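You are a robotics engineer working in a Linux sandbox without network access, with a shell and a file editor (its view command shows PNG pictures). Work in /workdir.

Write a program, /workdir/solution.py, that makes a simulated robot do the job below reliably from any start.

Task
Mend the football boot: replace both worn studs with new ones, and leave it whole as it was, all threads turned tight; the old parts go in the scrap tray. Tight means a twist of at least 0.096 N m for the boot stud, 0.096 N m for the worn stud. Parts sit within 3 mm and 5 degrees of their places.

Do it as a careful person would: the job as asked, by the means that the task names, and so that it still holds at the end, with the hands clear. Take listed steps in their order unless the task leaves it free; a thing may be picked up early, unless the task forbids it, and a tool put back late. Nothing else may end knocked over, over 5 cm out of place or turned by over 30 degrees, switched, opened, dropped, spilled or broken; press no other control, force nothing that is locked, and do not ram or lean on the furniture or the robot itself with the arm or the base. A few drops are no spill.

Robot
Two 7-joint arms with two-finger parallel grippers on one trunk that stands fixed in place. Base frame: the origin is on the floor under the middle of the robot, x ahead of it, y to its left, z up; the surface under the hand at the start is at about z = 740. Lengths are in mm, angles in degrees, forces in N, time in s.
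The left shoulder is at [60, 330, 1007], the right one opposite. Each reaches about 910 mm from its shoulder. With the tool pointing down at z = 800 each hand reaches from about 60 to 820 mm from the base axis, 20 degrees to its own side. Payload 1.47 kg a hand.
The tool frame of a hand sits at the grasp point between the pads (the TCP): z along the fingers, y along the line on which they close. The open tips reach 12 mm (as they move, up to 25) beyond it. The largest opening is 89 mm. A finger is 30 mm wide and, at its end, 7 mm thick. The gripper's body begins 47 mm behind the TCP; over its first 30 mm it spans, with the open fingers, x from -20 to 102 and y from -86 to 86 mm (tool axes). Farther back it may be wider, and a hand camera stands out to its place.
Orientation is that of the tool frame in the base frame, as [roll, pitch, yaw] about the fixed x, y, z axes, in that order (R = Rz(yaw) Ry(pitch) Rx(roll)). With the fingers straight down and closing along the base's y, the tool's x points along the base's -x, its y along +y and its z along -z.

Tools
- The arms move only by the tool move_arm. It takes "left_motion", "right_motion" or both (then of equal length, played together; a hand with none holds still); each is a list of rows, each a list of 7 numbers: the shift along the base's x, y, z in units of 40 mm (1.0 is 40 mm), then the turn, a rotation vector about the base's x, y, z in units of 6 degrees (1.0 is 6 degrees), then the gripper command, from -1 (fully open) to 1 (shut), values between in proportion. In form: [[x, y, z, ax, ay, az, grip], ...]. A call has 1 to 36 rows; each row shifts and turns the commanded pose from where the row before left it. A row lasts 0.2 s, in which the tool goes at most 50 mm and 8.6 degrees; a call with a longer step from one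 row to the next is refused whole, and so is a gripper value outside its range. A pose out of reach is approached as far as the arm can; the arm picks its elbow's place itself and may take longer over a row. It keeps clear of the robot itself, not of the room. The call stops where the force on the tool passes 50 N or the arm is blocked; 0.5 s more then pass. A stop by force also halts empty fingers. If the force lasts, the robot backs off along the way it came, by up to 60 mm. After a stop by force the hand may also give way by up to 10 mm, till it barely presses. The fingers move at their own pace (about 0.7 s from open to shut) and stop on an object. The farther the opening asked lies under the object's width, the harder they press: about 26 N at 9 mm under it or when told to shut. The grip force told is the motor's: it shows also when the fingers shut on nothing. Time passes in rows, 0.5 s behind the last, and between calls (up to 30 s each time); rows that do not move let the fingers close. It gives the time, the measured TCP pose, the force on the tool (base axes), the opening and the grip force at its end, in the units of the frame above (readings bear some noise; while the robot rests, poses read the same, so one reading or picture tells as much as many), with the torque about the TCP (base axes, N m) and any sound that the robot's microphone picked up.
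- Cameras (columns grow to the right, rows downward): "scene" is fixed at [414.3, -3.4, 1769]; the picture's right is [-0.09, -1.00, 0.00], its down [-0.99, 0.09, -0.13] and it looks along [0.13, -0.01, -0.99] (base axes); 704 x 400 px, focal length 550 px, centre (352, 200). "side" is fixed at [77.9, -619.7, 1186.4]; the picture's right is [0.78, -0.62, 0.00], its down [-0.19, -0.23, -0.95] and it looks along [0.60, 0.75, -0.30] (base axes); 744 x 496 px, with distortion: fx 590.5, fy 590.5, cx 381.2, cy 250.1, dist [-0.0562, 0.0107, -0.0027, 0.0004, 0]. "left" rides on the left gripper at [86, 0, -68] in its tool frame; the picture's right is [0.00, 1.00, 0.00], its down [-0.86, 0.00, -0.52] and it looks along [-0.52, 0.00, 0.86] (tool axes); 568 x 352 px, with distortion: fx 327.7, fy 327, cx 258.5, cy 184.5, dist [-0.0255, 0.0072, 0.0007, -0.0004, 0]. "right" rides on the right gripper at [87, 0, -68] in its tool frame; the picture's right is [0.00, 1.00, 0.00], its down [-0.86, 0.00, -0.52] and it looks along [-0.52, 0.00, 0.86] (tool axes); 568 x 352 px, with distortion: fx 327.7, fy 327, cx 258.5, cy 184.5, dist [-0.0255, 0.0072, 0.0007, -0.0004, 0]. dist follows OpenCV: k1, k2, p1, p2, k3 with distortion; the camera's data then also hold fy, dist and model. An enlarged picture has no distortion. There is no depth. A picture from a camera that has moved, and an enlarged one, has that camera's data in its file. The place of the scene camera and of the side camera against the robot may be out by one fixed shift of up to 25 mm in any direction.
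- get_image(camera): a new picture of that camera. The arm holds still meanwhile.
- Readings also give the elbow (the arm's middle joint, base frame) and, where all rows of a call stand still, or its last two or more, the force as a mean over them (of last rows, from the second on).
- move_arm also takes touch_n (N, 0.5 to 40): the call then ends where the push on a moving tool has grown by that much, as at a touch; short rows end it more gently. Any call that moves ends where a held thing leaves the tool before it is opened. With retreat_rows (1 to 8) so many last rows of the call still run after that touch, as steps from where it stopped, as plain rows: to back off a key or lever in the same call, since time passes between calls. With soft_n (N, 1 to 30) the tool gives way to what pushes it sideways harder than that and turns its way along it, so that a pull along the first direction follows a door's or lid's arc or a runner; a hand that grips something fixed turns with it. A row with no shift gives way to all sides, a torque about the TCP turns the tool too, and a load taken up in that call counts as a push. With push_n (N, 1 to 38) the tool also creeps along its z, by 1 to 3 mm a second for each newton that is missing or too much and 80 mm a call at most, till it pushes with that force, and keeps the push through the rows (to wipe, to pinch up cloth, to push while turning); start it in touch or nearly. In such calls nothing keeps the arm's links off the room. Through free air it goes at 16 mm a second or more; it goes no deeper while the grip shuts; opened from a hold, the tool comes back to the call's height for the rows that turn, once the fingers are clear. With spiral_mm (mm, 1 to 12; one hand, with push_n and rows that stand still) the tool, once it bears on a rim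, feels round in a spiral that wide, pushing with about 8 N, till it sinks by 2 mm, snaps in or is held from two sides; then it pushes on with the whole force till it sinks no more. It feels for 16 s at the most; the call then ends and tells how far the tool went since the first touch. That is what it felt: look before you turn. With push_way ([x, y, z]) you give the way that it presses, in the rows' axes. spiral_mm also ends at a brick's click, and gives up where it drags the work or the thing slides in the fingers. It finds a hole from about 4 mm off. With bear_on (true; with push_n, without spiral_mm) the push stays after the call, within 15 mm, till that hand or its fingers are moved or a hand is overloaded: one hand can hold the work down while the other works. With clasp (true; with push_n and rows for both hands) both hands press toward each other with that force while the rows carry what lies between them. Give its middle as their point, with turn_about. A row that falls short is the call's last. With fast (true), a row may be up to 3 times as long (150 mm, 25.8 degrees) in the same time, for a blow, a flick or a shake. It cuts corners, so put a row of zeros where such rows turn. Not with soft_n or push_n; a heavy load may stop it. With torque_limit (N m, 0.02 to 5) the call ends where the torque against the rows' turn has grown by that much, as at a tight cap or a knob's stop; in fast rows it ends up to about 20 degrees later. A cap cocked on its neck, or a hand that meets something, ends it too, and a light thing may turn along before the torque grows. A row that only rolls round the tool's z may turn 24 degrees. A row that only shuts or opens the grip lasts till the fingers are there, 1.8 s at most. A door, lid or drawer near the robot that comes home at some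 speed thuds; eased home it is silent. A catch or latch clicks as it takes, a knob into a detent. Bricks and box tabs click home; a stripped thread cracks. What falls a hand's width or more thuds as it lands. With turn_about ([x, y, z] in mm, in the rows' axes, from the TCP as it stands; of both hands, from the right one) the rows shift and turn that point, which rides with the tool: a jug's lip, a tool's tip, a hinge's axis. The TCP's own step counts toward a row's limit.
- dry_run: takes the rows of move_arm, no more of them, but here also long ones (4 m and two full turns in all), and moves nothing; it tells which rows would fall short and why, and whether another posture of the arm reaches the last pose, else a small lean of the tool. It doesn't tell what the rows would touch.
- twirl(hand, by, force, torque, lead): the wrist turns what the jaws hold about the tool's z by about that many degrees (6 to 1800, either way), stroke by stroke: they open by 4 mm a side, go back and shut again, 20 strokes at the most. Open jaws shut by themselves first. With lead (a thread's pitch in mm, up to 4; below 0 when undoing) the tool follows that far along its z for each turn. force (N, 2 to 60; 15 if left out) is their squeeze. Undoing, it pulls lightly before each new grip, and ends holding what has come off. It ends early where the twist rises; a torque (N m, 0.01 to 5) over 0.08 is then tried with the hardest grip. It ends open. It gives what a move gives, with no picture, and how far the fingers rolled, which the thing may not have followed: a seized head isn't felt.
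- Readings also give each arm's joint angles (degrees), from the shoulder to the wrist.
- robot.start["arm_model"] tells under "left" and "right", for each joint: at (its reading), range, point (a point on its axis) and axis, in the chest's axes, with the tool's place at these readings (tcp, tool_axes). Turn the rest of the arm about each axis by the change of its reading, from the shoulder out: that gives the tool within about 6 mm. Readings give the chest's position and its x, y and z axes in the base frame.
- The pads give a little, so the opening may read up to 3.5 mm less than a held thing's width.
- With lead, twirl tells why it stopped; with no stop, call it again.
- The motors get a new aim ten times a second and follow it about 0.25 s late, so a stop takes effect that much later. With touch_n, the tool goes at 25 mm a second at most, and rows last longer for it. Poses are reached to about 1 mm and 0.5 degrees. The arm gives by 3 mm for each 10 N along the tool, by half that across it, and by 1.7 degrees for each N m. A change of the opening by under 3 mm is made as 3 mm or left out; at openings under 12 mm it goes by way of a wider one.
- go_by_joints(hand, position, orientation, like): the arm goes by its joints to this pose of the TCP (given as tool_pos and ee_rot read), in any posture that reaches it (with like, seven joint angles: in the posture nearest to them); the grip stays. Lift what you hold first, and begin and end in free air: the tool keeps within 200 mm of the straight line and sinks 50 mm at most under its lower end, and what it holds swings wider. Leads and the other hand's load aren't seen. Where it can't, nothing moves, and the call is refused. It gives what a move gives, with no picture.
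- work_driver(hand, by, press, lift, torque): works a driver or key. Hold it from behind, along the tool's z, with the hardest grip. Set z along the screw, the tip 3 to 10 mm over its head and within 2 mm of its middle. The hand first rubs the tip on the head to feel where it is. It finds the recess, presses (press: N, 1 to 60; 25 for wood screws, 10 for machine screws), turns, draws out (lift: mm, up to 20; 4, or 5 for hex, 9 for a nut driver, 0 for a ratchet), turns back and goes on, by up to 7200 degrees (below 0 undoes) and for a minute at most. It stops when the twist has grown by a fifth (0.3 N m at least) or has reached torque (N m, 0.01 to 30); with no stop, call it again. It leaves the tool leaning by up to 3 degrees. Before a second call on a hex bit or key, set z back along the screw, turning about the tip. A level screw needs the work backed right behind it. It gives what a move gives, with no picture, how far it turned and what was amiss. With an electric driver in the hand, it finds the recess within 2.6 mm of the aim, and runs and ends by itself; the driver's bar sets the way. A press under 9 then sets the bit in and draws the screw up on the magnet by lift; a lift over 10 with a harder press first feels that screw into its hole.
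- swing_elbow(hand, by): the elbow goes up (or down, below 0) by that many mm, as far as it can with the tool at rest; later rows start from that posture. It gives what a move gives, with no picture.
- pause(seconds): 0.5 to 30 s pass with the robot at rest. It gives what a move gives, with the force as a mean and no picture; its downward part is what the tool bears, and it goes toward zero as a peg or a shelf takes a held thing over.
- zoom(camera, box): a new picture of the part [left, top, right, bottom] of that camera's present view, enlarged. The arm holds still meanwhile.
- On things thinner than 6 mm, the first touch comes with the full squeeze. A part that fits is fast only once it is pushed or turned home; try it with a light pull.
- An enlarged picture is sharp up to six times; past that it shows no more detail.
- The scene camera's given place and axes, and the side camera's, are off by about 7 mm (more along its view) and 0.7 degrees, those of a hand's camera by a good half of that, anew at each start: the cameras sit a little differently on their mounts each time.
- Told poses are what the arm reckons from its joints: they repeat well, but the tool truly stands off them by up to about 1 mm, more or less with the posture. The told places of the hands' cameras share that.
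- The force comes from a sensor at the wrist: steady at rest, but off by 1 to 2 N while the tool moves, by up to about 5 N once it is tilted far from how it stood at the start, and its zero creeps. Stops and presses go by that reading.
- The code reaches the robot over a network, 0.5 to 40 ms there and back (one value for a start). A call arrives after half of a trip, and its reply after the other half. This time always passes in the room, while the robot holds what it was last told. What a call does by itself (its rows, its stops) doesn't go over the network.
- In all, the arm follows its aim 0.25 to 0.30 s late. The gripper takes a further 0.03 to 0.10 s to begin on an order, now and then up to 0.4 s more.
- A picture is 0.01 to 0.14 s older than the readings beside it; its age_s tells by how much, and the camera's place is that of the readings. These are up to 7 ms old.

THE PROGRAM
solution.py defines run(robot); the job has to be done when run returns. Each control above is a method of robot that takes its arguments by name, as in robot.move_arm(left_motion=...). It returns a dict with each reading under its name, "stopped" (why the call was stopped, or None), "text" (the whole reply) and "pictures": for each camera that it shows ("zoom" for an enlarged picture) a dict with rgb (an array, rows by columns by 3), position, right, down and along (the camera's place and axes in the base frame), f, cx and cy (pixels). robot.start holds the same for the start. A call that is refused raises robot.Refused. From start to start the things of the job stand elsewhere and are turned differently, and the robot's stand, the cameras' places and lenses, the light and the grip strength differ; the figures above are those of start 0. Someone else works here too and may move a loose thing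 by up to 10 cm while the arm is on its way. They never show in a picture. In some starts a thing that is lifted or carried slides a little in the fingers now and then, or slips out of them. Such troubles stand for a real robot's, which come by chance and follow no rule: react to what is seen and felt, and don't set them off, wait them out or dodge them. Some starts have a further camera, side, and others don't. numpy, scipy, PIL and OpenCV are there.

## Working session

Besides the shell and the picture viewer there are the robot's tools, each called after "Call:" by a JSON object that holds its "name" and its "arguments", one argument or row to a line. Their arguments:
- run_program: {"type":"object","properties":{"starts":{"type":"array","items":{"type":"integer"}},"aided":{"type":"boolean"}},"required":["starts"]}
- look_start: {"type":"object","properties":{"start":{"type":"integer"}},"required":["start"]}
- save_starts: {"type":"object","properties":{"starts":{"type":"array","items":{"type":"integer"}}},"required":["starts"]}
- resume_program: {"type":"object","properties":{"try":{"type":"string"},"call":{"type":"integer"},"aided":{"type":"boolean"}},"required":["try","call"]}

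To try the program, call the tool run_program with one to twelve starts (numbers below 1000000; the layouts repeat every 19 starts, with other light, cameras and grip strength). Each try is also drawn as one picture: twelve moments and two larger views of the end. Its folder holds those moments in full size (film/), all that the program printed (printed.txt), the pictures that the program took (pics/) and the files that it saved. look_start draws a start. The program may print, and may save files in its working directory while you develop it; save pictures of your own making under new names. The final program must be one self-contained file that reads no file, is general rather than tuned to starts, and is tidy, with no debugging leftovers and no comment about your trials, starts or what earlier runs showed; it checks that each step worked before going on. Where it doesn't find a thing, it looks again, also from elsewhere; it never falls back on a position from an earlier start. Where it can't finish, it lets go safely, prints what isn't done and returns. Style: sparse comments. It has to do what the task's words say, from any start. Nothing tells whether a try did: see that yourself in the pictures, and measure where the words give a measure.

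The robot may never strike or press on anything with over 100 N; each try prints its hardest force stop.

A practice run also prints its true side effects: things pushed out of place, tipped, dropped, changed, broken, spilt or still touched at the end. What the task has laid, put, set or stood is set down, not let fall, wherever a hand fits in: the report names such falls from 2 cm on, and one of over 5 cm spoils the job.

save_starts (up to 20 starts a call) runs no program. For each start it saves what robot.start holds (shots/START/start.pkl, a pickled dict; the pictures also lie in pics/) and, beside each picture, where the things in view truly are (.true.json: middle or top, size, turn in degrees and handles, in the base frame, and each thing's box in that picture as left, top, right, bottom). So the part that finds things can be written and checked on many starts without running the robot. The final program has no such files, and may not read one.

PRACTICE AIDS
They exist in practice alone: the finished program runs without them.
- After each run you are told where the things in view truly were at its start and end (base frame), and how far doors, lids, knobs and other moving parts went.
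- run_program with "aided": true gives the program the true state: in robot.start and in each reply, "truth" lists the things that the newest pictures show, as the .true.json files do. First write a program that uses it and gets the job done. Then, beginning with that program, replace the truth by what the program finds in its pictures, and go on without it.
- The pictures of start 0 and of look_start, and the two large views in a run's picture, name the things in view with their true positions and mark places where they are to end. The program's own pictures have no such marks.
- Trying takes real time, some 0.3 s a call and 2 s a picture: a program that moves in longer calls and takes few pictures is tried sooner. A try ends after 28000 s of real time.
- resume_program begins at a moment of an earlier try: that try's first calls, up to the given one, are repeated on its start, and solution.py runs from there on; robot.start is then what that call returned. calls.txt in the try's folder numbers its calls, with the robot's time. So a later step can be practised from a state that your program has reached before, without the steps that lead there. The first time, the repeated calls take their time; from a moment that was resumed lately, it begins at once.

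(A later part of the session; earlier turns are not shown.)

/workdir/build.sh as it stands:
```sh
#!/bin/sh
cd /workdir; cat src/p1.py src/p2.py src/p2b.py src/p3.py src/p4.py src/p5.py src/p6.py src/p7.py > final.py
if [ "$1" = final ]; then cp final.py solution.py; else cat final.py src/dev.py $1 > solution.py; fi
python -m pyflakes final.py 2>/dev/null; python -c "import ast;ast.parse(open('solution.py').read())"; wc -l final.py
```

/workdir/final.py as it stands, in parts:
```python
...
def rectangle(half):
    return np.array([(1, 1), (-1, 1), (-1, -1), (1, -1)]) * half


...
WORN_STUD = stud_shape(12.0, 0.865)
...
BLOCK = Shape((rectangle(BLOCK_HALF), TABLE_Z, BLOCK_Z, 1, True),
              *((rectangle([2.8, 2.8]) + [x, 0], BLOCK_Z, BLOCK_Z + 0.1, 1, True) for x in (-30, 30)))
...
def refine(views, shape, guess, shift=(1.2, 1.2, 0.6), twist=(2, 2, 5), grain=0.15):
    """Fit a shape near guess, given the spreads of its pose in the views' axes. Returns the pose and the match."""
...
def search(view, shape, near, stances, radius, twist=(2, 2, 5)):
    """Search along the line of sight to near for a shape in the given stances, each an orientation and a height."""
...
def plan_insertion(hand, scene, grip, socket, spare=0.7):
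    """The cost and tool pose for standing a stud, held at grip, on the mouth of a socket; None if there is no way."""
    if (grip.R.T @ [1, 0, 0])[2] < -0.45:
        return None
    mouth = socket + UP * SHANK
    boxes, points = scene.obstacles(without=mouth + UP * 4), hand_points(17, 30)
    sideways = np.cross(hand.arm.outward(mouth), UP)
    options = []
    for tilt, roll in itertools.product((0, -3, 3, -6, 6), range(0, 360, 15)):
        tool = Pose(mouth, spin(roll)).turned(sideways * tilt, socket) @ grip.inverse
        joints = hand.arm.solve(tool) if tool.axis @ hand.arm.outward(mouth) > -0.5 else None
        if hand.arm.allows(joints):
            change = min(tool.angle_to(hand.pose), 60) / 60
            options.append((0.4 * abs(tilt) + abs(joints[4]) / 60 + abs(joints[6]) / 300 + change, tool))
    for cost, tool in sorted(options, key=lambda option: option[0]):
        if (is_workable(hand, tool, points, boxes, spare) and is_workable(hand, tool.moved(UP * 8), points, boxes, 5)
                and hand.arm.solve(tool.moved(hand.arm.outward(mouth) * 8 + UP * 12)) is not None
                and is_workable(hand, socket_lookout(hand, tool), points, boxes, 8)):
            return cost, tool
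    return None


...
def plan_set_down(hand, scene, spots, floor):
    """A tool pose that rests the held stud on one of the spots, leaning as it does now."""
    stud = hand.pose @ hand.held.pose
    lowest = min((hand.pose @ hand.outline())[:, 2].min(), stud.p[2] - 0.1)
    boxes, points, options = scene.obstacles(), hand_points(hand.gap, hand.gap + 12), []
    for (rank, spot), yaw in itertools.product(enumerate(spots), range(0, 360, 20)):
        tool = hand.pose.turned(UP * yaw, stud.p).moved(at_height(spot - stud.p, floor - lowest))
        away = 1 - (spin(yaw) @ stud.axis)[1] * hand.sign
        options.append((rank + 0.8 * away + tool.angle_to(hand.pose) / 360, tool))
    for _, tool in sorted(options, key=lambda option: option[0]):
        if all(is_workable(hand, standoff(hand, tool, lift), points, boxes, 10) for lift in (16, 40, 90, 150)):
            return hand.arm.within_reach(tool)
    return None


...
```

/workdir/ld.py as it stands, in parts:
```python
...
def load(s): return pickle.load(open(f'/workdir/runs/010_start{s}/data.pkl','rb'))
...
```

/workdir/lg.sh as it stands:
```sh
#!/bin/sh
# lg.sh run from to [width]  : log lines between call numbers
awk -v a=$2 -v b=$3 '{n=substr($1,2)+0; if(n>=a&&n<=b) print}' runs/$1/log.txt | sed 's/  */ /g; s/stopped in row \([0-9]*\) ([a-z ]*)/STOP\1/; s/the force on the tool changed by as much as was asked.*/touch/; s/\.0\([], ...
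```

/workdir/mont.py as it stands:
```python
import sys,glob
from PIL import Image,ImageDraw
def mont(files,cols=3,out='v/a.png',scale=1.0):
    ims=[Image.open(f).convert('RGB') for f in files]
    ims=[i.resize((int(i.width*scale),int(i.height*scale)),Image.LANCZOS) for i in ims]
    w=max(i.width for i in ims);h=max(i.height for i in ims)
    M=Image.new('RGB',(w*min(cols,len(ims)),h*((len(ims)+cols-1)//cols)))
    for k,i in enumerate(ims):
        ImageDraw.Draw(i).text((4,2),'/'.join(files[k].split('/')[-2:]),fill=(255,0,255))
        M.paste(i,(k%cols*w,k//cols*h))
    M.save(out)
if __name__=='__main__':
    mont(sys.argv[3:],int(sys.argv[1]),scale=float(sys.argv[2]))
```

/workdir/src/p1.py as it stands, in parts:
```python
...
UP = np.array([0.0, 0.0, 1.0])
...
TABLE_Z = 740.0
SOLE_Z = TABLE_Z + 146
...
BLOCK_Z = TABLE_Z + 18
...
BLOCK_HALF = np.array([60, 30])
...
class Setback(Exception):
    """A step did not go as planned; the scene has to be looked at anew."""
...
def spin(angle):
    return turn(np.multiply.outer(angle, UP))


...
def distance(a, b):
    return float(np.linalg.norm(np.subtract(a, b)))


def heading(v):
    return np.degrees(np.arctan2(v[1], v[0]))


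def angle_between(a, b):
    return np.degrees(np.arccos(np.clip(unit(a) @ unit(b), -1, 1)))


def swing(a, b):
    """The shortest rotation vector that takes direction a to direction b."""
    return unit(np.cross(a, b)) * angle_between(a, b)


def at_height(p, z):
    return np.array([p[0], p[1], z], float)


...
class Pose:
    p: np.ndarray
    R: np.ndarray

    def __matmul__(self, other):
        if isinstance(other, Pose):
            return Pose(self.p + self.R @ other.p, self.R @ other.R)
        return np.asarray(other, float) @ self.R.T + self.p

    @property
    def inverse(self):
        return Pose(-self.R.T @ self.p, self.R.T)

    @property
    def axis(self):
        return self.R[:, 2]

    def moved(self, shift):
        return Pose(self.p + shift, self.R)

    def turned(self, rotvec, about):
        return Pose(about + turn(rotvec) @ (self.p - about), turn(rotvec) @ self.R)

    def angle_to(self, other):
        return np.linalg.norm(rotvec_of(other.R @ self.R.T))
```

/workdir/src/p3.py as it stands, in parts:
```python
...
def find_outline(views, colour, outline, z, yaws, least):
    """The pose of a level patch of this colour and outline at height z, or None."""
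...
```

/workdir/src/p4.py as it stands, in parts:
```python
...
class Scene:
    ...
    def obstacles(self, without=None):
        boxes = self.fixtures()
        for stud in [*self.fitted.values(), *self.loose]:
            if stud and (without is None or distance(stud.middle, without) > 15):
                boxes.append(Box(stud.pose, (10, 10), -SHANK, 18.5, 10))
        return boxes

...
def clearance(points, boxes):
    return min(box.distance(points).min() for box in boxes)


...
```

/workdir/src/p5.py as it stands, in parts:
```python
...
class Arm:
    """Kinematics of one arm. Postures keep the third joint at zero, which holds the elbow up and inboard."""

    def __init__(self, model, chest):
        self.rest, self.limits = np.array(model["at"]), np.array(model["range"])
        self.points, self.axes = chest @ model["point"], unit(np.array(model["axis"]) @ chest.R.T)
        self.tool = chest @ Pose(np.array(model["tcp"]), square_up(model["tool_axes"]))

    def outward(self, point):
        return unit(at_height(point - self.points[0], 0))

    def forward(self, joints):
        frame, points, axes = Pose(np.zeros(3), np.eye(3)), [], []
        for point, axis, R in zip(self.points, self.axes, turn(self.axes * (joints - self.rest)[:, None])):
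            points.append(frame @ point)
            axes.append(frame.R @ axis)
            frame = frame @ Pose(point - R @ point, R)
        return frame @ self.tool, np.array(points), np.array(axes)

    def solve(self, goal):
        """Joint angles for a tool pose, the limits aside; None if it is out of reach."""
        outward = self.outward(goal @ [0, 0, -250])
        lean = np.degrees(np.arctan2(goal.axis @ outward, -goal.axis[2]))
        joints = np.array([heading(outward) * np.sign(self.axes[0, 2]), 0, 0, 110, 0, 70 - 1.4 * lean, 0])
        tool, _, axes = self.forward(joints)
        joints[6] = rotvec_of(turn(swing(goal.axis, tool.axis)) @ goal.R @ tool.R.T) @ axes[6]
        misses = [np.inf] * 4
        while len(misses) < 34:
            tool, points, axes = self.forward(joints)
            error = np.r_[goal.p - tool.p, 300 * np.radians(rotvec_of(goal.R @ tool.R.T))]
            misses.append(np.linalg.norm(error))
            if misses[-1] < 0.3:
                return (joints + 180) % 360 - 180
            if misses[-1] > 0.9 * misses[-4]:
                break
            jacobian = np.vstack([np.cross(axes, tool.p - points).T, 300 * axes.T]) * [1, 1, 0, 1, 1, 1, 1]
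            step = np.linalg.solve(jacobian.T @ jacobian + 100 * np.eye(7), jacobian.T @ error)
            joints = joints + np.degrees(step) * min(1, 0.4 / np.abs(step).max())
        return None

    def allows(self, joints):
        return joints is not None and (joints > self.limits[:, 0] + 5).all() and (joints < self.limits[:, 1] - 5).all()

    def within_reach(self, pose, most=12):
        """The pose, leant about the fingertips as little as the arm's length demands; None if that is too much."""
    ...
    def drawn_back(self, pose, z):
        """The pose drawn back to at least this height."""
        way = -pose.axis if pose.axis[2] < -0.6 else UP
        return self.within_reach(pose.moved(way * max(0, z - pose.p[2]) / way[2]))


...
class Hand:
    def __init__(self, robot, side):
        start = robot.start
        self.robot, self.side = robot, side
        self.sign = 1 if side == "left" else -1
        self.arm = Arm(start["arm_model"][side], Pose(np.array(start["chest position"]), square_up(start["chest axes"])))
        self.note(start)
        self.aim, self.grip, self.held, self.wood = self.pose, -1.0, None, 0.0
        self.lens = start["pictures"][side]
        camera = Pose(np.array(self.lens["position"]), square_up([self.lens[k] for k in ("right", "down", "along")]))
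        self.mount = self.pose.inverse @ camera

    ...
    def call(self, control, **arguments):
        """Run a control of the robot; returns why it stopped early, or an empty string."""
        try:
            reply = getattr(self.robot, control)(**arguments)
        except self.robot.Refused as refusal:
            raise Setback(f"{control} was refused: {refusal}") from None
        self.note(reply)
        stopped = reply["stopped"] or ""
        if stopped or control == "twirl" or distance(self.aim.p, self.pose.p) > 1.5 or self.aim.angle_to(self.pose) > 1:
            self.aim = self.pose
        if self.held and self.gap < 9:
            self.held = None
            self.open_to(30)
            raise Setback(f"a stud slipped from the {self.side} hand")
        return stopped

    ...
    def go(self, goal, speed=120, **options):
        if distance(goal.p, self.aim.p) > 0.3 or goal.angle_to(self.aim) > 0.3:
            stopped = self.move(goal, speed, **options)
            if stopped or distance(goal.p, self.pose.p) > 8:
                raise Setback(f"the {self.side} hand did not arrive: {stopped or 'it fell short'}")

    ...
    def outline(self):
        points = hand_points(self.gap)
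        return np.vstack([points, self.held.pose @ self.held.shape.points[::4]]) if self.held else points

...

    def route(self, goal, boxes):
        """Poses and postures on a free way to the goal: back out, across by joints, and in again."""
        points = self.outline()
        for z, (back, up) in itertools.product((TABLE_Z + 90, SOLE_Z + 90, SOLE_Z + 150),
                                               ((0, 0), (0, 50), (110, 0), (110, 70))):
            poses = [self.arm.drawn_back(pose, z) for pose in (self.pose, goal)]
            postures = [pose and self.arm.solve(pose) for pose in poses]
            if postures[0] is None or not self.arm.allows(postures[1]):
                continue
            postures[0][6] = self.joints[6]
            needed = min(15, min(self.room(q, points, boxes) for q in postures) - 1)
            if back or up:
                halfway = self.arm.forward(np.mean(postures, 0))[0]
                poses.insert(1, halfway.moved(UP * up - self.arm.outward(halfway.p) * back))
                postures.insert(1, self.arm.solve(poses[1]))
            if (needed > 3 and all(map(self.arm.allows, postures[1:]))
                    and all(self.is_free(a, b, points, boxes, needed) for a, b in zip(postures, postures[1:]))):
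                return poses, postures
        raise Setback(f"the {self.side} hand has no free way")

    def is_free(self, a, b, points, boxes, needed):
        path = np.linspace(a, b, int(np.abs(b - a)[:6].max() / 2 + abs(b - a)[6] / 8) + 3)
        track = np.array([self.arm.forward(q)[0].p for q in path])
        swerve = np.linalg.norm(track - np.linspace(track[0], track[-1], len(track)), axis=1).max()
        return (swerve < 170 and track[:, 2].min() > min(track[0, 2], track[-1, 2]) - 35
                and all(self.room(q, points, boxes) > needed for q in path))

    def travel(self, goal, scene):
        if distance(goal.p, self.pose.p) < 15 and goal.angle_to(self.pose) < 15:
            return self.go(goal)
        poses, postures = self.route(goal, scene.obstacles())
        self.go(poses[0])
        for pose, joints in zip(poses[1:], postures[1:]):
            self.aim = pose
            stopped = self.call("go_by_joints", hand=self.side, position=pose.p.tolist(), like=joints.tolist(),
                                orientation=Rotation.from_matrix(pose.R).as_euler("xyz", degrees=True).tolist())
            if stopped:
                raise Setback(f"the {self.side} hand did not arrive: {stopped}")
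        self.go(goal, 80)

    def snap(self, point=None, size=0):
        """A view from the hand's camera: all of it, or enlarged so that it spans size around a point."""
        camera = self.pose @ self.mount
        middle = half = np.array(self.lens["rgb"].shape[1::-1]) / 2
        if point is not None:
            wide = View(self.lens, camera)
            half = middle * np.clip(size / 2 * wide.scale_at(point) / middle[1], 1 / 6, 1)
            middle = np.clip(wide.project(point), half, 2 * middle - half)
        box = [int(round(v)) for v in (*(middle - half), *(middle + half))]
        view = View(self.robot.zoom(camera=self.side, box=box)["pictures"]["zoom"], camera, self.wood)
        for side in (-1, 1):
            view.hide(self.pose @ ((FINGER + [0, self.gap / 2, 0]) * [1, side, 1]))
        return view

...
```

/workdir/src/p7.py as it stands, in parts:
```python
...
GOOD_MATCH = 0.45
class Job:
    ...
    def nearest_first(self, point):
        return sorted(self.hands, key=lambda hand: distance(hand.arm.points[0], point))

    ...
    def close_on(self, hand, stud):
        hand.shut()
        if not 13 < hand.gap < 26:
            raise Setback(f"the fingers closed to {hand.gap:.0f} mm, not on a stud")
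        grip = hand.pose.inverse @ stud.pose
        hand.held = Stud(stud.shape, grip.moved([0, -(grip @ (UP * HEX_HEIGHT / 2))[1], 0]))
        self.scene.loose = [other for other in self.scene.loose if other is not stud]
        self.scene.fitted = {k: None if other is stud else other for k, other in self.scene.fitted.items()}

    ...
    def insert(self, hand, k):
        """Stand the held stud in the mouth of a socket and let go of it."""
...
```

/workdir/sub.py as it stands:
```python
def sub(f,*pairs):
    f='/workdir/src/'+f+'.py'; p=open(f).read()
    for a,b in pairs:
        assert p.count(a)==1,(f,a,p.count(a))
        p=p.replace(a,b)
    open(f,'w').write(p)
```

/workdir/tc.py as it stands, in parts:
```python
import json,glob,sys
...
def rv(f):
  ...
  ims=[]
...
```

```bash
cd /workdir && python - <<'E'
from sub import sub
sub('p1',('''    def moved(self, shift):''','''    @property
    def is_level(self):
        return self.axis[2] > -0.5

    def moved(self, shift):'''))
sub('p5',
('''Postures keep the third joint at zero, which holds the elbow up and inboard."""''','''Postures keep the third joint at zero, which holds the elbow up and inboard."""'''),
('''        joints = np.array([heading(outward) * np.sign(self.axes[0, 2]), 0, 0, 110, 0, 70 - 1.4 * lean, 0])
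''','''        bend = (25, 0, 125, 180, 70) if goal.is_level else (0, 0, 110, 0, max(70 - 1.4 * lean, 25))
        joints = np.array([heading(outward) * np.sign(self.axes[0, 2]), *bend, 0])
'''),
('''        return joints is not None and (joints > self.limits[:, 0] + 5).all() and (joints < self.limits[:, 1] - 5).all()
''','''        """Within the limits, and with the wrist bent well away from straight."""
        return (joints is not None and joints[5] > 12
                and (joints > self.limits[:, 0] + 5).all() and (joints < self.limits[:, 1] - 5).all())
'''),
('''        """The pose drawn back to at least this height."""
        way = -pose.axis if pose.axis[2] < -0.6 else UP
        return self.within_reach(pose.moved(way * max(0, z - pose.p[2]) / way[2]))
''','''        """The pose drawn back to at least this height, and then set upright."""
        way = UP if pose.is_level else -pose.axis
        raised = pose.moved(way * max(0, z - pose.p[2]) / way[2])
        lean = swing(pose.axis, -UP)
        upright = raised.turned(lean, raised.p).moved(at_height(pose.axis, 0) * -75)
        return self.within_reach(raised), self.within_reach(upright if np.linalg.norm(lean) > 13 else raised)
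'''),
('''        except self.robot.Refused as refusal:
''','''        except self.robot.Refused as refusal:
            self.aim = self.pose
'''))
p=open('src/p5.py').read()
a=p.index('    def route(self'); b=p.index('    def is_free(')
p=p[:a]+'''    def route(self, goal, boxes):
        """A free way to the goal: straight moves out, postures to cross by, and straight moves in."""
        points = self.outline()
        for z, (back, up) in itertools.product((TABLE_Z + 90, SOLE_Z + 110, SOLE_Z + 170),
                                               ((0, 0), (0, 50), (110, 0), (110, 70))):
            out, back_in = (self.arm.drawn_back(pose, max(z, SOLE_Z + 110) if pose.is_level else z)
                            for pose in (self.pose, goal))
            if not all(out + back_in):
                continue
            stops = [(pose, self.arm.solve(pose)) for pose in (out[1], back_in[1])]
            stops[0][1][6] += 360 * round((self.joints[6] - stops[0][1][6]) / 360) * (not self.pose.is_level)
            needed = min(15, min(clearance(pose @ points, boxes) for pose in out + back_in) - 1)
            if back or up:
                halfway = self.arm.forward((stops[0][1] + stops[1][1]) / 2)[0]
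                halfway = halfway.moved(UP * up - self.arm.outward(halfway.p) * back)
                stops.insert(1, (halfway, self.arm.solve(halfway)))
            if (needed > 3 and all(self.arm.allows(joints) for _, joints in stops[1:])
                    and all(self.is_free(a, b, points, boxes, needed) for (_, a), (_, b) in zip(stops, stops[1:]))):
                return out, stops[1:], back_in[0]
        raise Setback(f"the {self.side} hand has no free way")

'''+p[b:]
a=p.index('    def travel(self'); b=p.index('    def snap(')
p=p[:a]+'''    def travel(self, goal, scene):
        if distance(goal.p, self.pose.p) < (110 if goal.is_level else 15) and goal.angle_to(self.pose) < 20:
            return self.go(goal)
        out, stops, above = self.route(goal, scene.obstacles())
        for pose in out:
            self.go(pose)
        for pose, joints in stops:
            self.aim = pose
            stopped = self.call("go_by_joints", hand=self.side, position=pose.p.tolist(), like=joints.tolist(),
                                orientation=Rotation.from_matrix(pose.R).as_euler("xyz", degrees=True).tolist())
            if stopped:
                raise Setback(f"the {self.side} hand did not arrive: {stopped}")
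        self.go(above)
        self.go(goal, 80)

'''+p[b:]
p=p.replace('''        if distance(goal.p, self.aim.p) > 0.3 or goal.angle_to(self.aim) > 0.3:''','''        if distance(goal.p, self.aim.p) > 0.8 or goal.angle_to(self.aim) > 0.4:''')
p=p.replace("self.aim, self.grip, self.held, self.wood = self.pose, -1.0, None, 0.0","self.aim, self.grip, self.wood = self.pose, -1.0, 0.0\n        self.held = self.taken_at = None")
open('src/p5.py','w').write(p)
sub('p6',
('''        joints = hand.arm.solve(tool) if tool.axis @ hand.arm.outward(mouth) > -0.5 else None
        if hand.arm.allows(joints):
            change = min(tool.angle_to(hand.pose), 60) / 60
            options.append((0.4 * abs(tilt) + abs(joints[4]) / 60 + abs(joints[6]) / 300 + change, tool))
''','''        aslant = angle_between(at_height(tool.axis, 0), hand.arm.outward(mouth))
        # A level tool points past the arm's plane, so that the wrist rolls up over it as it swings level.
        joints = hand.arm.solve(tool) if 17 < aslant < 50 or not tool.is_level else None
        if hand.arm.allows(joints):
            strain = abs(aslant - 28) / 30 if tool.is_level else abs(joints[4]) / 60 + abs(joints[6]) / 300
            options.append((0.4 * abs(tilt) + strain + min(tool.angle_to(hand.pose), 60) / 60, tool))
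'''),
('''leaning as it does now."""
    stud = hand.pose @ hand.held.pose
    lowest = min((hand.pose @ hand.outline())[:, 2].min(), stud.p[2] - 0.1)
''','''leaning as it did when it was taken."""
    stud = hand.taken_at @ hand.held.pose
    lowest = (hand.taken_at @ hand.outline())[:, 2].min()
'''),
('tool = hand.pose.turned(UP * yaw, stud.p)','tool = hand.taken_at.turned(UP * yaw, stud.p)'))
sub('p7',('''        self.scene.loose = [other for other in self.scene.loose if other is not stud]
''','''        hand.taken_at = hand.pose
        self.scene.loose = [other for other in self.scene.loose if other is not stud]
'''))
E
./build.sh; cat > tb.py <<'E'
from tc import *
ims=[]
for d in ('013_start11',):
    fs=sorted(glob.glob(f'runs/{d}/pics/*zoom.png'))
    print([ (f[-12:-9],round(json.load(open(f[:-4]+'.json'))['f'])) for f in fs][:60])
E
python tb.py
```

```text
1353 final.py
[('002', 319), ('004', 319), ('005', 1087), ('009', 463), ('015', 457), ('020', 319), ('023', 319), ('024', 1098), ('031', 423), ('034', 319), ('037', 319), ('038', 1098), ('044', 1590), ('045', 1427), ('049', 894), ('065', 871), ('069', 319), ('073', 899), ('080', 319), ('084', 319), ('085', 1087), ('090', 1583), ('091', 1427), ('097', 879), ('112', 871), ('117', 891), ('123', 319), ('126', 319), ('127', 1097), ('133', 1590), ('134', 1437), ('136', 319), ('137', 1889), ('141', 900), ('148', 864), ('152', 871), ('160', 319), ('163', 319), ('164', 1088), ('169', 1585), ('170', 1427), ('173', 319), ('174', 1909), ('179', 900), ('187', 864), ('191', 319), ('195', 871), ('202', 319), ('205', 319), ('206', 1097), ('212', 1585), ('213', 1447), ('216', 319), ('217', 1973), ('218', 1903), ('219', 1912), ('220', 1909), ('221', 1929), ('224', 319), ('225', 1907)]
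```

```bash
cd /workdir && cat > tb.py <<'E'
from tc import *
import time
from tv import draw
ims=[]
for d,tr in (('013_start11',(656,-272)),('013_start2',(602,-231)),('013_start15',(608,-180)),('013_start0',(619,-227))):
    fs=sorted(glob.glob(f'runs/{d}/pics/*zoom.png')); F=[round(json.load(open(f[:-4]+'.json'))['f']) for f in fs]
    for i in range(2,len(fs)):
        if F[i-1]==F[i-2]==F[0] or (abs(F[i-1]-F[1])<2 and abs(F[i-2]-F[0])<2 and F[i]>800):
            if F[i]<800: continue
            v=rv(fs[i]); t=time.time()
            near=np.array([*tr,752.])+np.random.uniform(-12,12,3)*[1,1,0]
            p,m=search(v,BLOCK,near,[(spin(a),0) for a in range(0,180,3)],25,(.05,.05,1.5))
            print(d,fs[i][-12:-9],p.p.round(1),round(heading(p.R[:,0])),round(m,2),round(time.time()-t,1))
E
python tb.py
```

```text
013_start11 005 [ 6.543e+02 -2.787e+02 -6.000e-01] 170 0.78 1.2
013_start11 024 [ 654.  -278.9   -0.7] 170 0.71 1.1
013_start11 038 [ 654.5 -278.9   -0.9] 170 0.68 1.1
013_start11 085 [ 6.543e+02 -2.787e+02 -6.000e-01] 170 0.66 1.1
013_start11 127 [ 6.539e+02 -2.785e+02 -5.000e-01] 170 0.66 1.1
013_start11 164 [ 6.541e+02 -2.783e+02 -5.000e-01] 170 0.68 1.1
013_start11 206 [ 6.542e+02 -2.782e+02 -5.000e-01] 170 0.67 1.1
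013_start11 256 [ 654.7 -278.8   -0.8] 170 0.71 1.1
013_start11 295 [ 6.540e+02 -2.785e+02 -4.000e-01] 170 0.66 1.1
013_start11 334 [ 6.541e+02 -2.785e+02 -6.000e-01] 170 0.71 1.1
013_start11 359 [ 6.539e+02 -2.786e+02 -3.000e-01] 170 0.72 1.1
013_start11 418 [ 6.540e+02 -2.782e+02 -5.000e-01] 170 0.74 1.1
013_start11 447 [ 6.542e+02 -2.785e+02 -6.000e-01] 170 0.73 1.2
013_start11 469 [ 6.546e+02 -2.787e+02 -6.000e-01] 170 0.72 1.2
013_start11 492 [ 654.7 -278.7   -0.7] 170 0.73 1.2
013_start11 513 [ 6.541e+02 -2.788e+02 -6.000e-01] 170 0.74 1.1
013_start11 535 [ 654.2 -278.9   -0.7] 170 0.73 1.2
013_start11 549 [ 6.545e+02 -2.786e+02 -6.000e-01] 170 0.72 1.2
013_start2 005 [ 597.7 -225.5   -1.5] 6 0.69 1.1
013_start2 027 [ 597.6 -225.4   -1.6] 6 0.68 1.1
013_start2 042 [ 597.8 -225.5   -1.4] 6 0.68 1.1
013_start2 089 [ 597.9 -225.5   -1.4] 6 0.69 1.1
013_start2 134 [ 597.5 -225.7   -1.7] 6 0.69 1.1
013_start2 179 [ 597.6 -225.2   -1.4] 6 0.72 1.1
013_start2 209 [ 597.4 -225.7   -1.6] 6 0.72 1.1
013_start2 234 [ 597.4 -225.2   -1.5] 6 0.73 1.1
013_start15 005 [ 616.3 -185.8    0.8] 0 0.85 1.1
013_start15 026 [ 616.4 -185.7    0.8] 0 0.85 1.1
013_start15 038 [ 6.164e+02 -1.859e+02  6.000e-01] 0 0.86 1.0
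013_start15 084 [ 616.6 -185.8    0.7] 0 0.86 1.2
013_start15 129 [ 6.165e+02 -1.858e+02  6.000e-01] 0 0.85 1.0
013_start0 005 [ 617.4 -227.5   -1.1] 176 0.83 1.0
013_start0 027 [ 617.2 -227.7   -1.1] 176 0.8 1.1
013_start0 039 [ 616.9 -227.7   -1. ] 176 0.77 1.1
013_start0 077 [ 6.854e+02  2.238e+02 -4.000e-01] 100 0.03 1.3
013_start0 090 [ 616.9 -227.7   -1. ] 176 0.78 1.0
013_start0 135 [ 617.  -227.7   -0.8] 176 0.78 1.0
```

```bash
cd /workdir && python - <<'E'
from sub import sub
sub('p7',('''        scene.block = find_outline(views, orange, rectangle(BLOCK_HALF + 3), TABLE_Z + 9, range(0, 180, 6), 0.3)
        if scene.block:
            view = self.nearest_first(scene.block.p)[0].snap(at_height(scene.block.p, BLOCK_Z), 160)
            scene.block = refine([view], BLOCK, scene.block, (3, 3, 0.1), (0.05, 0.05, 1.5), grain=0.6)[0]
''','''        scene.block = find_outline(views, orange, rectangle(BLOCK_HALF + 3), TABLE_Z + 9, range(0, 180, 6), 0.3)
        if scene.block:
            self.look_at_block(self.nearest_first(scene.block.p)[0])

    def look_at_block(self, hand):
        near = at_height(self.scene.block.p, BLOCK_Z - 6)
        stances = [(spin(yaw), 0) for yaw in range(0, 180, 3)]
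        pose, match = search(hand.snap(near, 170), BLOCK, near, stances, 30, (0.05, 0.05, 1.5))
        if match > GOOD_MATCH:
            self.scene.block = Pose(at_height(pose.p, 0), pose.R)
'''))
sub('dev',("'worn' if shape is WORN_STUD else 'socket'","'worn' if shape is WORN_STUD else 'block' if shape is BLOCK else 'socket'"))
E
./build.sh
```

```text
1359 final.py
```

Call:
{"name": "run_program", "arguments": {
  "starts": [0,15,11,4,8,18]
}}

```text
start 0: the program ran to its end; ended at 1552 s after 641 calls; force stops 0; side effects: none; picture: runs/015_start0/film.png
truly, at the start (base frame, mm): boot stud middle [647.0, -283.0, 749.0], turned -146.0 degrees; boot stud middle [629.0, 98.0, 899.0], turned -90.0 degrees; boot stud middle [577.0, -27.0, 899.0], turned -90.0 degrees; boot stud middle [638.0, -168.0, 748.0], turned -4.0 degrees; boot stud middle [584.0, -83.0, 899.0], turned -90.0 degrees; boot stud middle [640.0, -83.0, 899.0], turned -90.0 degrees; worn stud middle [586.0, 98.0, 896.0], turned -90.0 degrees; worn stud middle [639.0, -27.0, 896.0], turned -90.0 degrees; scrap tray top [635.0, 245.0, 744.0], turned -120.0 degrees; football boot middle [608.0, 1.0, 816.0], turned -90.0 degrees
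truly, at the end (base frame, mm): boot stud middle [451.0, -68.0, 749.0], turned -142.0 degrees; boot stud middle [629.0, 98.0, 899.0], turned -90.0 degrees; boot stud middle [577.0, -27.0, 899.0], turned -90.0 degrees; boot stud middle [638.0, -168.0, 748.0], turned -4.0 degrees; boot stud middle [584.0, -83.0, 899.0], turned -90.0 degrees; boot stud middle [640.0, -83.0, 899.0], turned -90.0 degrees; worn stud middle [655.0, 232.0, 753.0], turned -162.0 degrees; worn stud middle [620.0, 252.0, 753.0], turned -150.0 degrees; scrap tray top [635.0, 245.0, 744.0], turned -120.0 degrees; stud block middle [619.0, -227.0, 749.0], turned -94.0 degrees; scrap tray middle [635.0, 245.0, 752.0], turned -120.0 degrees; football boot middle [608.0, 1.0, 816.0], turned -90.0 degrees
Setback: the empty socket is not where it was
Setback: the empty socket is not where it was
Setback: the empty socket is not where it was
Setback: the empty socket is not where it was
Setback: the empty socket is not where it was
Setback: the empty socket is not where it was
Setback: the empty socket is not where it was
Setback: the empty socket is not where it was
Setback: the empty socket is not where it was
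Setback: the empty socket is not where it was
Setback: the empty socket is not where it was
Setback: the empty socket is not where it was
Not done: 0 worn studs to scrap, 2 new studs to fit.

start 15: the program ran to its end; ended at 631 s after 176 calls; force stops 0; side effects: none; picture: runs/015_start15/film.png
truly, at the start (base frame, mm): boot stud middle [539.0, -234.0, 748.0], turned 33.0 degrees; boot stud middle [629.0, 148.0, 899.0], turned -90.0 degrees; boot stud middle [577.0, 23.0, 899.0], turned -90.0 degrees; boot stud middle [676.0, -232.0, 748.0], turned -146.0 degrees; boot stud middle [584.0, -33.0, 899.0], turned -90.0 degrees; boot stud middle [640.0, -33.0, 899.0], turned -90.0 degrees; worn stud middle [586.0, 148.0, 896.0], turned -90.0 degrees; worn stud middle [639.0, 23.0, 896.0], turned -90.0 degrees; scrap tray top [594.0, 291.0, 744.0], turned -70.0 degrees; stud block middle [608.0, -180.0, 749.0], turned -90.0 degrees; football boot middle [608.0, 51.0, 816.0], turned -90.0 degrees
truly, at the end (base frame, mm): boot stud middle [539.0, -234.0, 748.0], turned 33.0 degrees; boot stud middle [624.0, 149.0, 899.0], turned -88.0 degrees; boot stud middle [575.0, 23.0, 899.0], turned -88.0 degrees; boot stud middle [581.0, 148.0, 904.0], turned -97.0 degrees; boot stud middle [584.0, -33.0, 899.0], turned -88.0 degrees; boot stud middle [640.0, -31.0, 899.0], turned -88.0 degrees; worn stud middle [577.0, 279.0, 753.0], turned -100.0 degrees; worn stud middle [617.0, 295.0, 753.0], turned -100.0 degrees; scrap tray top [594.0, 291.0, 744.0], turned -70.0 degrees; scrap tray middle [594.0, 291.0, 752.0], turned -70.0 degrees; stud block middle [608.0, -180.0, 749.0], turned -90.0 degrees; football boot middle [605.0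, 52.0, 816.0], turned -88.0 degrees
Setback: the right hand did not arrive: it fell short
Setback: the right hand did not arrive: it fell short
Setback: the right hand did not arrive: it fell short
Setback: the right hand did not arrive: it fell short
Setback: the right hand did not arrive: it fell short
Setback: the right hand did not arrive: it fell short
Setback: the right hand did not arrive: it fell short
Setback: the right hand did not arrive: it fell short
Setback: the right hand did not arrive: it fell short
Setback: the right hand did not arrive: it fell short
Setback: the right hand did not arrive: it fell short
Setback: the right hand did not arrive: it fell short
Not done: 0 worn studs to scrap, 2 new studs to fit.

start 11: the program ran to its end; ended at 1574 s after 714 calls; force stops 0; side effects: none; picture: runs/015_start11/film.png
truly, at the start (base frame, mm): boot stud middle [726.0, -226.0, 749.0], turned 41.0 degrees; boot stud middle [679.0, 48.0, 899.0], turned -90.0 degrees; boot stud middle [627.0, -77.0, 899.0], turned -90.0 degrees; boot stud middle [685.0, -277.0, 764.0], turned 80.0 degrees; boot stud middle [634.0, -133.0, 899.0], turned -90.0 degrees; boot stud middle [690.0, -133.0, 899.0], turned -90.0 degrees; worn stud middle [636.0, 48.0, 896.0], turned -90.0 degrees; worn stud middle [689.0, -77.0, 896.0], turned -90.0 degrees; scrap tray top [688.0, 190.0, 744.0], turned -84.0 degrees; stud block middle [656.0, -272.0, 749.0], turned -100.0 degrees; football boot middle [658.0, -49.0, 816.0], turned -90.0 degrees
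truly, at the end (base frame, mm): boot stud middle [689.0, -78.0, 904.0], turned -156.0 degrees; boot stud middle [681.0, 47.0, 899.0], turned -91.0 degrees; boot stud middle [627.0, -78.0, 899.0], turned -91.0 degrees; boot stud middle [685.0, -277.0, 764.0], turned 80.0 degrees; boot stud middle [634.0, -134.0, 899.0], turned -91.0 degrees; boot stud middle [690.0, -134.0, 899.0], turned -91.0 degrees; worn stud middle [666.0, 184.0, 753.0], turned -119.0 degrees; worn stud middle [711.0, 186.0, 753.0], turned -51.0 degrees; scrap tray top [689.0, 190.0, 744.0], turned -84.0 degrees; stud block middle [656.0, -272.0, 749.0], turned -100.0 degrees; scrap tray middle [689.0, 190.0, 752.0], turned -84.0 degrees; football boot middle [658.0, -50.0, 816.0], turned -91.0 degrees
Setback: the empty socket is not where it was
Setback: the empty socket is not where it was
Setback: the empty socket is not where it was
Setback: the empty socket is not where it was
Setback: the empty socket is not where it was
Setback: the empty socket is not where it was
Setback: the empty socket is not where it was
Setback: the empty socket is not where it was
Setback: the empty socket is not where it was
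Setback: a stud slipped from the left hand
Setback: a stud slipped from the left hand
Setback: the right hand did not arrive: it fell short
Not done: 0 worn studs to scrap, 2 new studs to fit.

start 4: the program ran to its end; ended at 1469 s after 515 calls; force stops 0; side effects: none; picture: runs/015_start4/film.png
truly, at the start (base frame, mm): boot stud middle [587.0, -300.0, 751.0], turned 58.0 degrees; boot stud middle [629.0, 98.0, 899.0], turned -90.0 degrees; boot stud middle [577.0, -27.0, 899.0], turned -90.0 degrees; boot stud middle [629.0, -196.0, 749.0], turned -174.0 degrees; boot stud middle [584.0, -83.0, 899.0], turned -90.0 degrees; boot stud middle [640.0, -83.0, 899.0], turned -90.0 degrees; worn stud middle [586.0, 98.0, 896.0], turned -90.0 degrees; worn stud middle [639.0, -27.0, 896.0], turned -90.0 degrees; scrap tray top [668.0, 209.0, 744.0], turned -92.0 degrees; football boot middle [608.0, 1.0, 816.0], turned -90.0 degrees
truly, at the end (base frame, mm): boot stud middle [639.0, -27.0, 899.0], turned 140.0 degrees; boot stud middle [630.0, 98.0, 899.0], turned -90.0 degrees; boot stud middle [577.0, -27.0, 899.0], turned -90.0 degrees; boot stud middle [453.0, 63.0, 750.0], turned 147.0 degrees; boot stud middle [584.0, -83.0, 899.0], turned -90.0 degrees; boot stud middle [640.0, -83.0, 899.0], turned -90.0 degrees; worn stud middle [649.0, 210.0, 753.0], turned -121.0 degrees; worn stud middle [691.0, 209.0, 753.0], turned -110.0 degrees; scrap tray top [669.0, 209.0, 744.0], turned -92.0 degrees; stud block middle [600.0, -256.0, 749.0], turned -78.0 degrees; scrap tray middle [669.0, 209.0, 752.0], turned -92.0 degrees; football boot middle [608.0, 1.0, 816.0], turned -90.0 degrees
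Setback: the right hand did not arrive: it fell short
Setback: the empty socket is not where it was
Setback: a stud slipped from the right hand
Setback: a stud slipped from the left hand
Setback: the stud is no longer where it was
Setback: neither hand can grasp a new stud
Setback: neither hand can grasp a new stud
Setback: neither hand can grasp a new stud
Setback: neither hand can grasp a new stud
Setback: neither hand can grasp a new stud
Setback: neither hand can grasp a new stud
Setback: neither hand can grasp a new stud
Not done: 0 worn studs to scrap, 1 new studs to fit.

start 8: the program ran to its end; ended at 1582 s after 646 calls; force stops 0; side effects: none; picture: runs/015_start8/film.png
truly, at the start (base frame, mm): boot stud middle [600.0, -144.0, 751.0], turned 2.0 degrees; boot stud middle [629.0, 148.0, 899.0], turned -90.0 degrees; boot stud middle [577.0, 23.0, 899.0], turned -90.0 degrees; boot stud middle [519.0, -166.0, 749.0], turned -114.0 degrees; boot stud middle [584.0, -33.0, 899.0], turned -90.0 degrees; boot stud middle [640.0, -33.0, 899.0], turned -90.0 degrees; worn stud middle [586.0, 148.0, 896.0], turned -90.0 degrees; worn stud middle [639.0, 23.0, 896.0], turned -90.0 degrees; scrap tray top [584.0, 292.0, 744.0], turned -84.0 degrees
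truly, at the end (base frame, mm): boot stud middle [639.0, 23.0, 899.0], turned 90.0 degrees; boot stud middle [629.0, 148.0, 899.0], turned -90.0 degrees; boot stud middle [577.0, 23.0, 899.0], turned -90.0 degrees; boot stud middle [452.0, -67.0, 749.0], turned -13.0 degrees; boot stud middle [584.0, -33.0, 899.0], turned -90.0 degrees; boot stud middle [640.0, -33.0, 899.0], turned -90.0 degrees; worn stud middle [567.0, 290.0, 753.0], turned 79.0 degrees; worn stud middle [607.0, 292.0, 753.0], turned -99.0 degrees; scrap tray top [584.0, 292.0, 744.0], turned -84.0 degrees; scrap tray middle [584.0, 292.0, 752.0], turned -84.0 degrees; stud block middle [609.0, -184.0, 749.0], turned -89.0 degrees; football boot middle [608.0, 51.0, 816.0], turned -90.0 degrees
Setback: the empty socket is not where it was
Setback: the empty socket is not where it was
Setback: the empty socket is not where it was
Setback: the empty socket is not where it was
Setback: the empty socket is not where it was
Setback: the empty socket is not where it was
Setback: the empty socket is not where it was
Setback: the empty socket is not where it was
Setback: the empty socket is not where it was
Setback: the empty socket is not where it was
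Setback: the empty socket is not where it was
Setback: the empty socket is not where it was
Not done: 0 worn studs to scrap, 1 new studs to fit.

start 18: the program ran to its end; ended at 1526 s after 646 calls; force stops 0; side effects: none; picture: runs/015_start18/film.png
truly, at the start (base frame, mm): boot stud middle [581.0, -375.0, 749.0], turned -174.0 degrees; boot stud middle [680.0, -2.0, 899.0], turned -90.0 degrees; boot stud middle [627.0, -127.0, 899.0], turned -90.0 degrees; boot stud middle [637.0, -282.0, 749.0], turned -10.0 degrees; boot stud middle [634.0, -183.0, 899.0], turned -90.0 degrees; boot stud middle [690.0, -183.0, 899.0], turned -90.0 degrees; worn stud middle [637.0, -2.0, 896.0], turned -90.0 degrees; worn stud middle [689.0, -127.0, 896.0], turned -90.0 degrees; scrap tray top [660.0, 195.0, 744.0], turned -111.0 degrees; football boot middle [658.0, -99.0, 816.0], turned -90.0 degrees
truly, at the end (base frame, mm): boot stud middle [450.0, 66.0, 749.0], turned 26.0 degrees; boot stud middle [680.0, -2.0, 899.0], turned -90.0 degrees; boot stud middle [627.0, -127.0, 899.0], turned -90.0 degrees; boot stud middle [637.0, -282.0, 749.0], turned -10.0 degrees; boot stud middle [634.0, -183.0, 899.0], turned -90.0 degrees; boot stud middle [690.0, -183.0, 899.0], turned -90.0 degrees; worn stud middle [683.0, 191.0, 753.0], turned -161.0 degrees; worn stud middle [644.0, 200.0, 753.0], turned 90.0 degrees; scrap tray top [661.0, 195.0, 744.0], turned -111.0 degrees; stud block middle [667.0, -337.0, 749.0], turned -98.0 degrees; football boot middle [658.0, -99.0, 816.0], turned -90.0 degrees; scrap tray middle [661.0, 195.0, 752.0], turned -111.0 degrees
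Setback: the empty socket is not where it was
Setback: the empty socket is not where it was
Setback: the empty socket is not where it was
Setback: the empty socket is not where it was
Setback: the empty socket is not where it was
Setback: the empty socket is not where it was
Setback: the empty socket is not where it was
Setback: the empty socket is not where it was
Setback: the empty socket is not where it was
Setback: the empty socket is not where it was
Setback: the empty socket is not where it was
Setback: the empty socket is not where it was
Not done: 0 worn studs to scrap, 2 new studs to fit.
```

```bash
cd /workdir; f=""; for s in 0 15 11 4 8 18; do d=runs/015_start$s; n=$(grep -B1 'SETBACK in insert the empty' $d/log.txt | grep -o 'o[0-9]*_socket' | head -1); [ -z "$n" ] && n=$(grep -A12 '> insert' $d/log.txt | grep -o 'o[0-9]*_socket' | head -1); f="$f $d/$n.jpg"; done; python mont.py 3 0.75 $f; n=$(grep -m1 '> insert' runs/015_start15/log.txt | sed 's/^.\([0-9]*\).*/\1/'); ./lg.sh 015_start15 $n $((n+17)) 190
```

```text
[122 t516] grip o029_grip (-12.8 -0.0 18.4|tilt 89.4 hd 0 x -122) -> (-12.9 0.0 18.7|tilt 88.7 hd 0 x -141) m 0.78
[122 t516] > insert right 0
[123 t518] move_ r [679.1,-235.8,829.2] e [-0.3,0.1,-0.8] g 19.5 F [-0.4,-0.3,0] q [10,39,-1,85,1,56,65] 
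[124 t520] go_by r [484.5,-87,917] e [-0.6,0.6,0.4] g 19.5 F [-0.5,-0.3,0.2] q [30,7,0,118,0,56,51] [0,0,0,0,0,0,0] 
[125 t521] go_by r [413,103.9,995.9] e [-0.9,1,-0.1] g 19.5 F [-0.6,0.2,0.5] q [50,16,2,91,-1,72,37] [-1,0,2,0,-1,0,1] 
[126 t525] move_ r [485.3,120.7,996.2] e [-1.3,-0.3,0.2] g 19.5 F [-0.3,-0.8,0.2] q [63,15,-2,126,-126,65,150] 
[127 t526] move_ r [485.6,120.8,941.4] e [-1,-0.2,-0.2] g 19.5 F [-0.3,-0.8,0.1] q [66,23,-4,125,-128,70,157] 
[128 t526] grip o030_grip (-12.9 0.0 18.7|tilt 88.7 hd 0 x -141) -> (-12.6 -0.0 18.4|tilt 88.8 hd 0 x -145) m 0.77
[129 t526] search o031_socket (583.2 149.6 892.7|tilt 0.0 hd 11 x 0) m 0.73 near [587.5,146,892.4]
[130 t530] move_ r [563.8,144.8,921.9] e [-1.2,-0.2,0.2] g 19.5 F [-0.5,-0.6,0.2] q [60,34,-6,110,-133,63,157] 
[131 t532] move_ r [564.4,144.5,908.9] e [-0.6,-0.5,3.2] g 19.5 F [-0.1,-0.4,1.1] q [60,36,-6,110,-133,64,158] {'touch_n': 3} STOP10: touch
[132 t550] move_ r [567.7,143.5,907.4] e [3.3,-1,-1.5] g 19.5 F [3.2,2.7,1.7] q [58,36,-5,111,-139,64,161] {'push_n': 4,'spiral_mm': 4} the right tool went since the first touch: [3.4,-1.1,-
[133 t551] move_ r [566.3,142.4,918.4] e [-1.4,-1.1,-1] g 19.5 F [-0.2,-0.7,0.3] q [57,34,-5,112,-138,63,160] 
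[134 t552] move_ r [482.6,123.6,941.6] e [-0,-0.7,-0.1] g 19.5 F [-0.2,-0.6,0.3] q [63,23,0,125,-128,70,156] 
[135 t552] grip o032_grip (-12.6 -0.0 18.4|tilt 88.8 hd 0 x -145) -> (-12.0 -0.1 18.4|tilt 87.4 hd 1 x 152) m 0.79
[136 t552] search o033_socket (580.4 148.8 892.4|tilt 0.0 hd 6 x 0) m 0.73 near [583.2,149.6,892.7]
[137 t555] move_ r [562.4,144.1,920.2] e [0.3,0.5,-0.2] g 19.5 F [-0.2,-0.8,0.2] q [59,34,-5,112,-137,64,158] 
[138 t558] move_ r [562.1,144.5,907.7] e [-0,0.9,3.3] g 19.5 F [-0.2,-0.3,1.1] q [58,36,-4,111,-137,66,159] {'touch_n': 3} STOP10: touch
[139 t575] move_ r [565.8,142.9,906.3] e [3.7,-1.6,-1.4] g 19.5 F [-1.9,-2,5.4] q [56,36,-4,112,-143,66,162] {'push_n': 4,'spiral_mm': 4} the right tool went since the first touch: [3.9,-1.7
```

View /workdir/v/a.png

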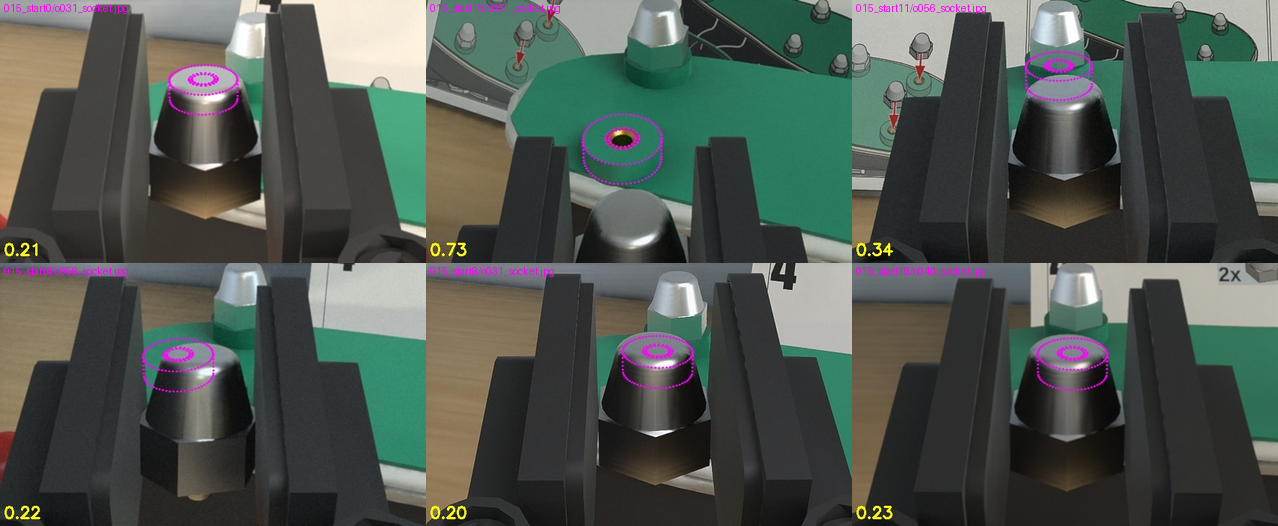

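```bash
cd /workdir && grep -E '^\[(132|139) ' runs/015_start15/log.txt | cut -c150-520; ./lg.sh 015_start15 140 156 170 | grep -v 'in fetch\|in next'; for s in 11 4; do grep -B7 -m2 'SETBACK in [a-z_]* a stud slipped' runs/015_start$s/log.txt | grep -v 'in next\|in fetch' | sed 's/  */ /g; s/, /,/g; s/{.*//' | cut -c1-150 | head -9; done
```

```text
m': 4}  the right tool went since the first touch: [3.4, -1.1, -1.0]
_mm': 4}  the right tool went since the first touch: [3.9, -1.7, -1.3]
[140 t576] move_ r [565.9,143.2,916] e [0.1,0.3,-2.3] g 19.5 F [-0.5,-0.6,0] q [56,34,-4,113,-142,65,161] 
[141 t578] move_ r [480.8,118.6,940.1] e [0.1,-1,-0.3] g 19.5 F [-0.2,-0.5,0.5] q [61,23,0,128,-132,73,157] 
[142 t578] grip o034_grip (-12.0 -0.1 18.4|tilt 87.4 hd 1 x 152) -> (-11.5 -0.2 18.3|tilt 87.0 hd 2 x 125) m 0.80
[143 t578] search o035_socket (580.7 148.6 892.4|tilt 0.0 hd 14 x 0) m 0.71 near [580.4,148.8,892.4]
[144 t581] move_ r [563.6,141.9,918.5] e [0.7,-0.6,-1.2] g 19.5 F [-0.3,-0.4,-0.1] q [57,34,-4,113,-142,65,160] 
[145 t584] move_ r [562.3,143.7,907] e [-0.6,1.2,3.3] g 19.5 F [0,-0.4,0.8] q [57,35,-4,113,-142,66,161] {'touch_n': 3} STOP10: touch
[146 t601] move_ r [566.9,142.1,906.1] e [4.6,-1.6,-0.9] g 17.2 F [2,0.7,3] q [54,35,-3,114,-148,66,164] {'push_n': 4,'spiral_mm': 4} the right tool went since the first 
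[147 t602] move_ r [564.3,142,906.6] e [-2.6,-0.1,-11.5] g 17.2 F [3.9,3.7,-8] q [54,34,-3,114,-148,64,164] 
[147 t602] ! SETBACK in insert the right hand did not arrive: it fell short
[148 t603] move_ r [564.3,142,906.7] e [0,0,0.1] g 28.8 F [-0.1,-0.4,0.4] q [54,34,-3,114,-148,64,164] 
[149 t605] move_ l [471.7,289.7,1090.1] e [0.9,-0.2,0.1] g 30.0 F [0.5,-0.6,-0.3] q [6,-12,0,110,0,83,-154] 
[150 t607] go_by l [450,170.2,1100.2] e [0,0.2,0.2] g 30.0 F [0.1,-0.2,-0.5] q [22,-11,0,106,0,84,-158] [0,0,0,0,0,0,0] 
[152 t608] move_ r [563.9,141.6,1003.5] e [-0.4,-0.4,7.5] g 28.8 F [-0.2,-0.6,0.4] q [52,22,-2,115,-147,55,157] 
[153 t611] move_ r [520.6,122.3,995.7] e [25.1,10.1,-0.3] g 28.8 F [-2.8,-4.4,-4.7] q [38,13,9,109,-35,27,48] right hand out of reach,approached as far as the arm can: ro
[155 t612] move_ r [520.6,122.1,995.7] e [41.1,18.3,0] g 28.8 F [-3,-4.7,-4.7] q [38,13,9,109,-35,27,48] right hand out of reach,approached as far as the arm can: row 1 (
[596 t1329] move_ l [452.0,75.0,767.3] e [-0.0,-0.0,0.1] g 19.6 F [0.3,0.3,0.7] q [33,19,0,129,0,32,117] 
[597 t1331] move_ l [451.9,75.1,777.4] e [-0.1,0.1,0.1] g 19.6 F [-0.4,0.3,-0.3] q [33,18,0,129,0,33,117] 
[598 t1332] move_ l [452.3,74.6,802.4] e [0.4,-0.5,0.0] g 19.6 F [-0.1,0.4,-0.3] q [33,15,0,128,0,37,117] 
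[599 t1332] grip o172_grip (-14.8 0.0 17.1|tilt 74.8 hd -0 x -180) -> (-15.3 -0.2 17.6|tilt 74.4 hd 1 x -178) m 0.76
[599 t1332] > insert left 0
[600 t1334] move_ l [452.4,74.1,830.2] e [0.1,-0.5,0.2] g 0.0 F [-0.2,0.2,0.1] q [33,11,0,128,0,41,117] stopped in row 2 (left hand): the held thing l
[601 t1335] move_ l [452.4,74.1,830.2] e [0.0,0.0,0.0] g 30.0 F [-0.2,0.2,0.4] q [33,11,0,128,0,41,117] 
[601 t1335] ! SETBACK in insert a stud slipped from the left hand
[258 t971] > put_on_table right
[258 t971] > set_down right
[259 t973] move_ r [485.1,72.9,995.7] e [-0.1,-0.1,-0.3] g 18.7 F [-0.1,-1.5,-0.5] q [51,18,10,135,-137,87,160] 
[260 t977] move_ r [414.7,55.0,996.0] e [-0.3,-0.4,0.0] g 17.2 F [0.2,-0.4,0.8] q [43,9,5,101,0,70,34] 
[261 t979] go_by r [438.4,16.8,936.7] e [-13.3,90.2,106.7] g 0.0 F [1.1,-1.1,-2.6] q [41,10,2,109,0,61,62] [8,-1,2,-18,0,20,-56] stopped (right hand):
[262 t980] move_ r [438.0,20.2,940.2] e [-0.4,3.4,3.5] g 29.9 F [0.3,-0.4,0.5] q [41,10,2,109,0,61,61] 
[262 t980] ! SETBACK in set_down a stud slipped from the right hand
[262 t980] ! SETBACK in put_on_table a stud slipped from the right hand
```

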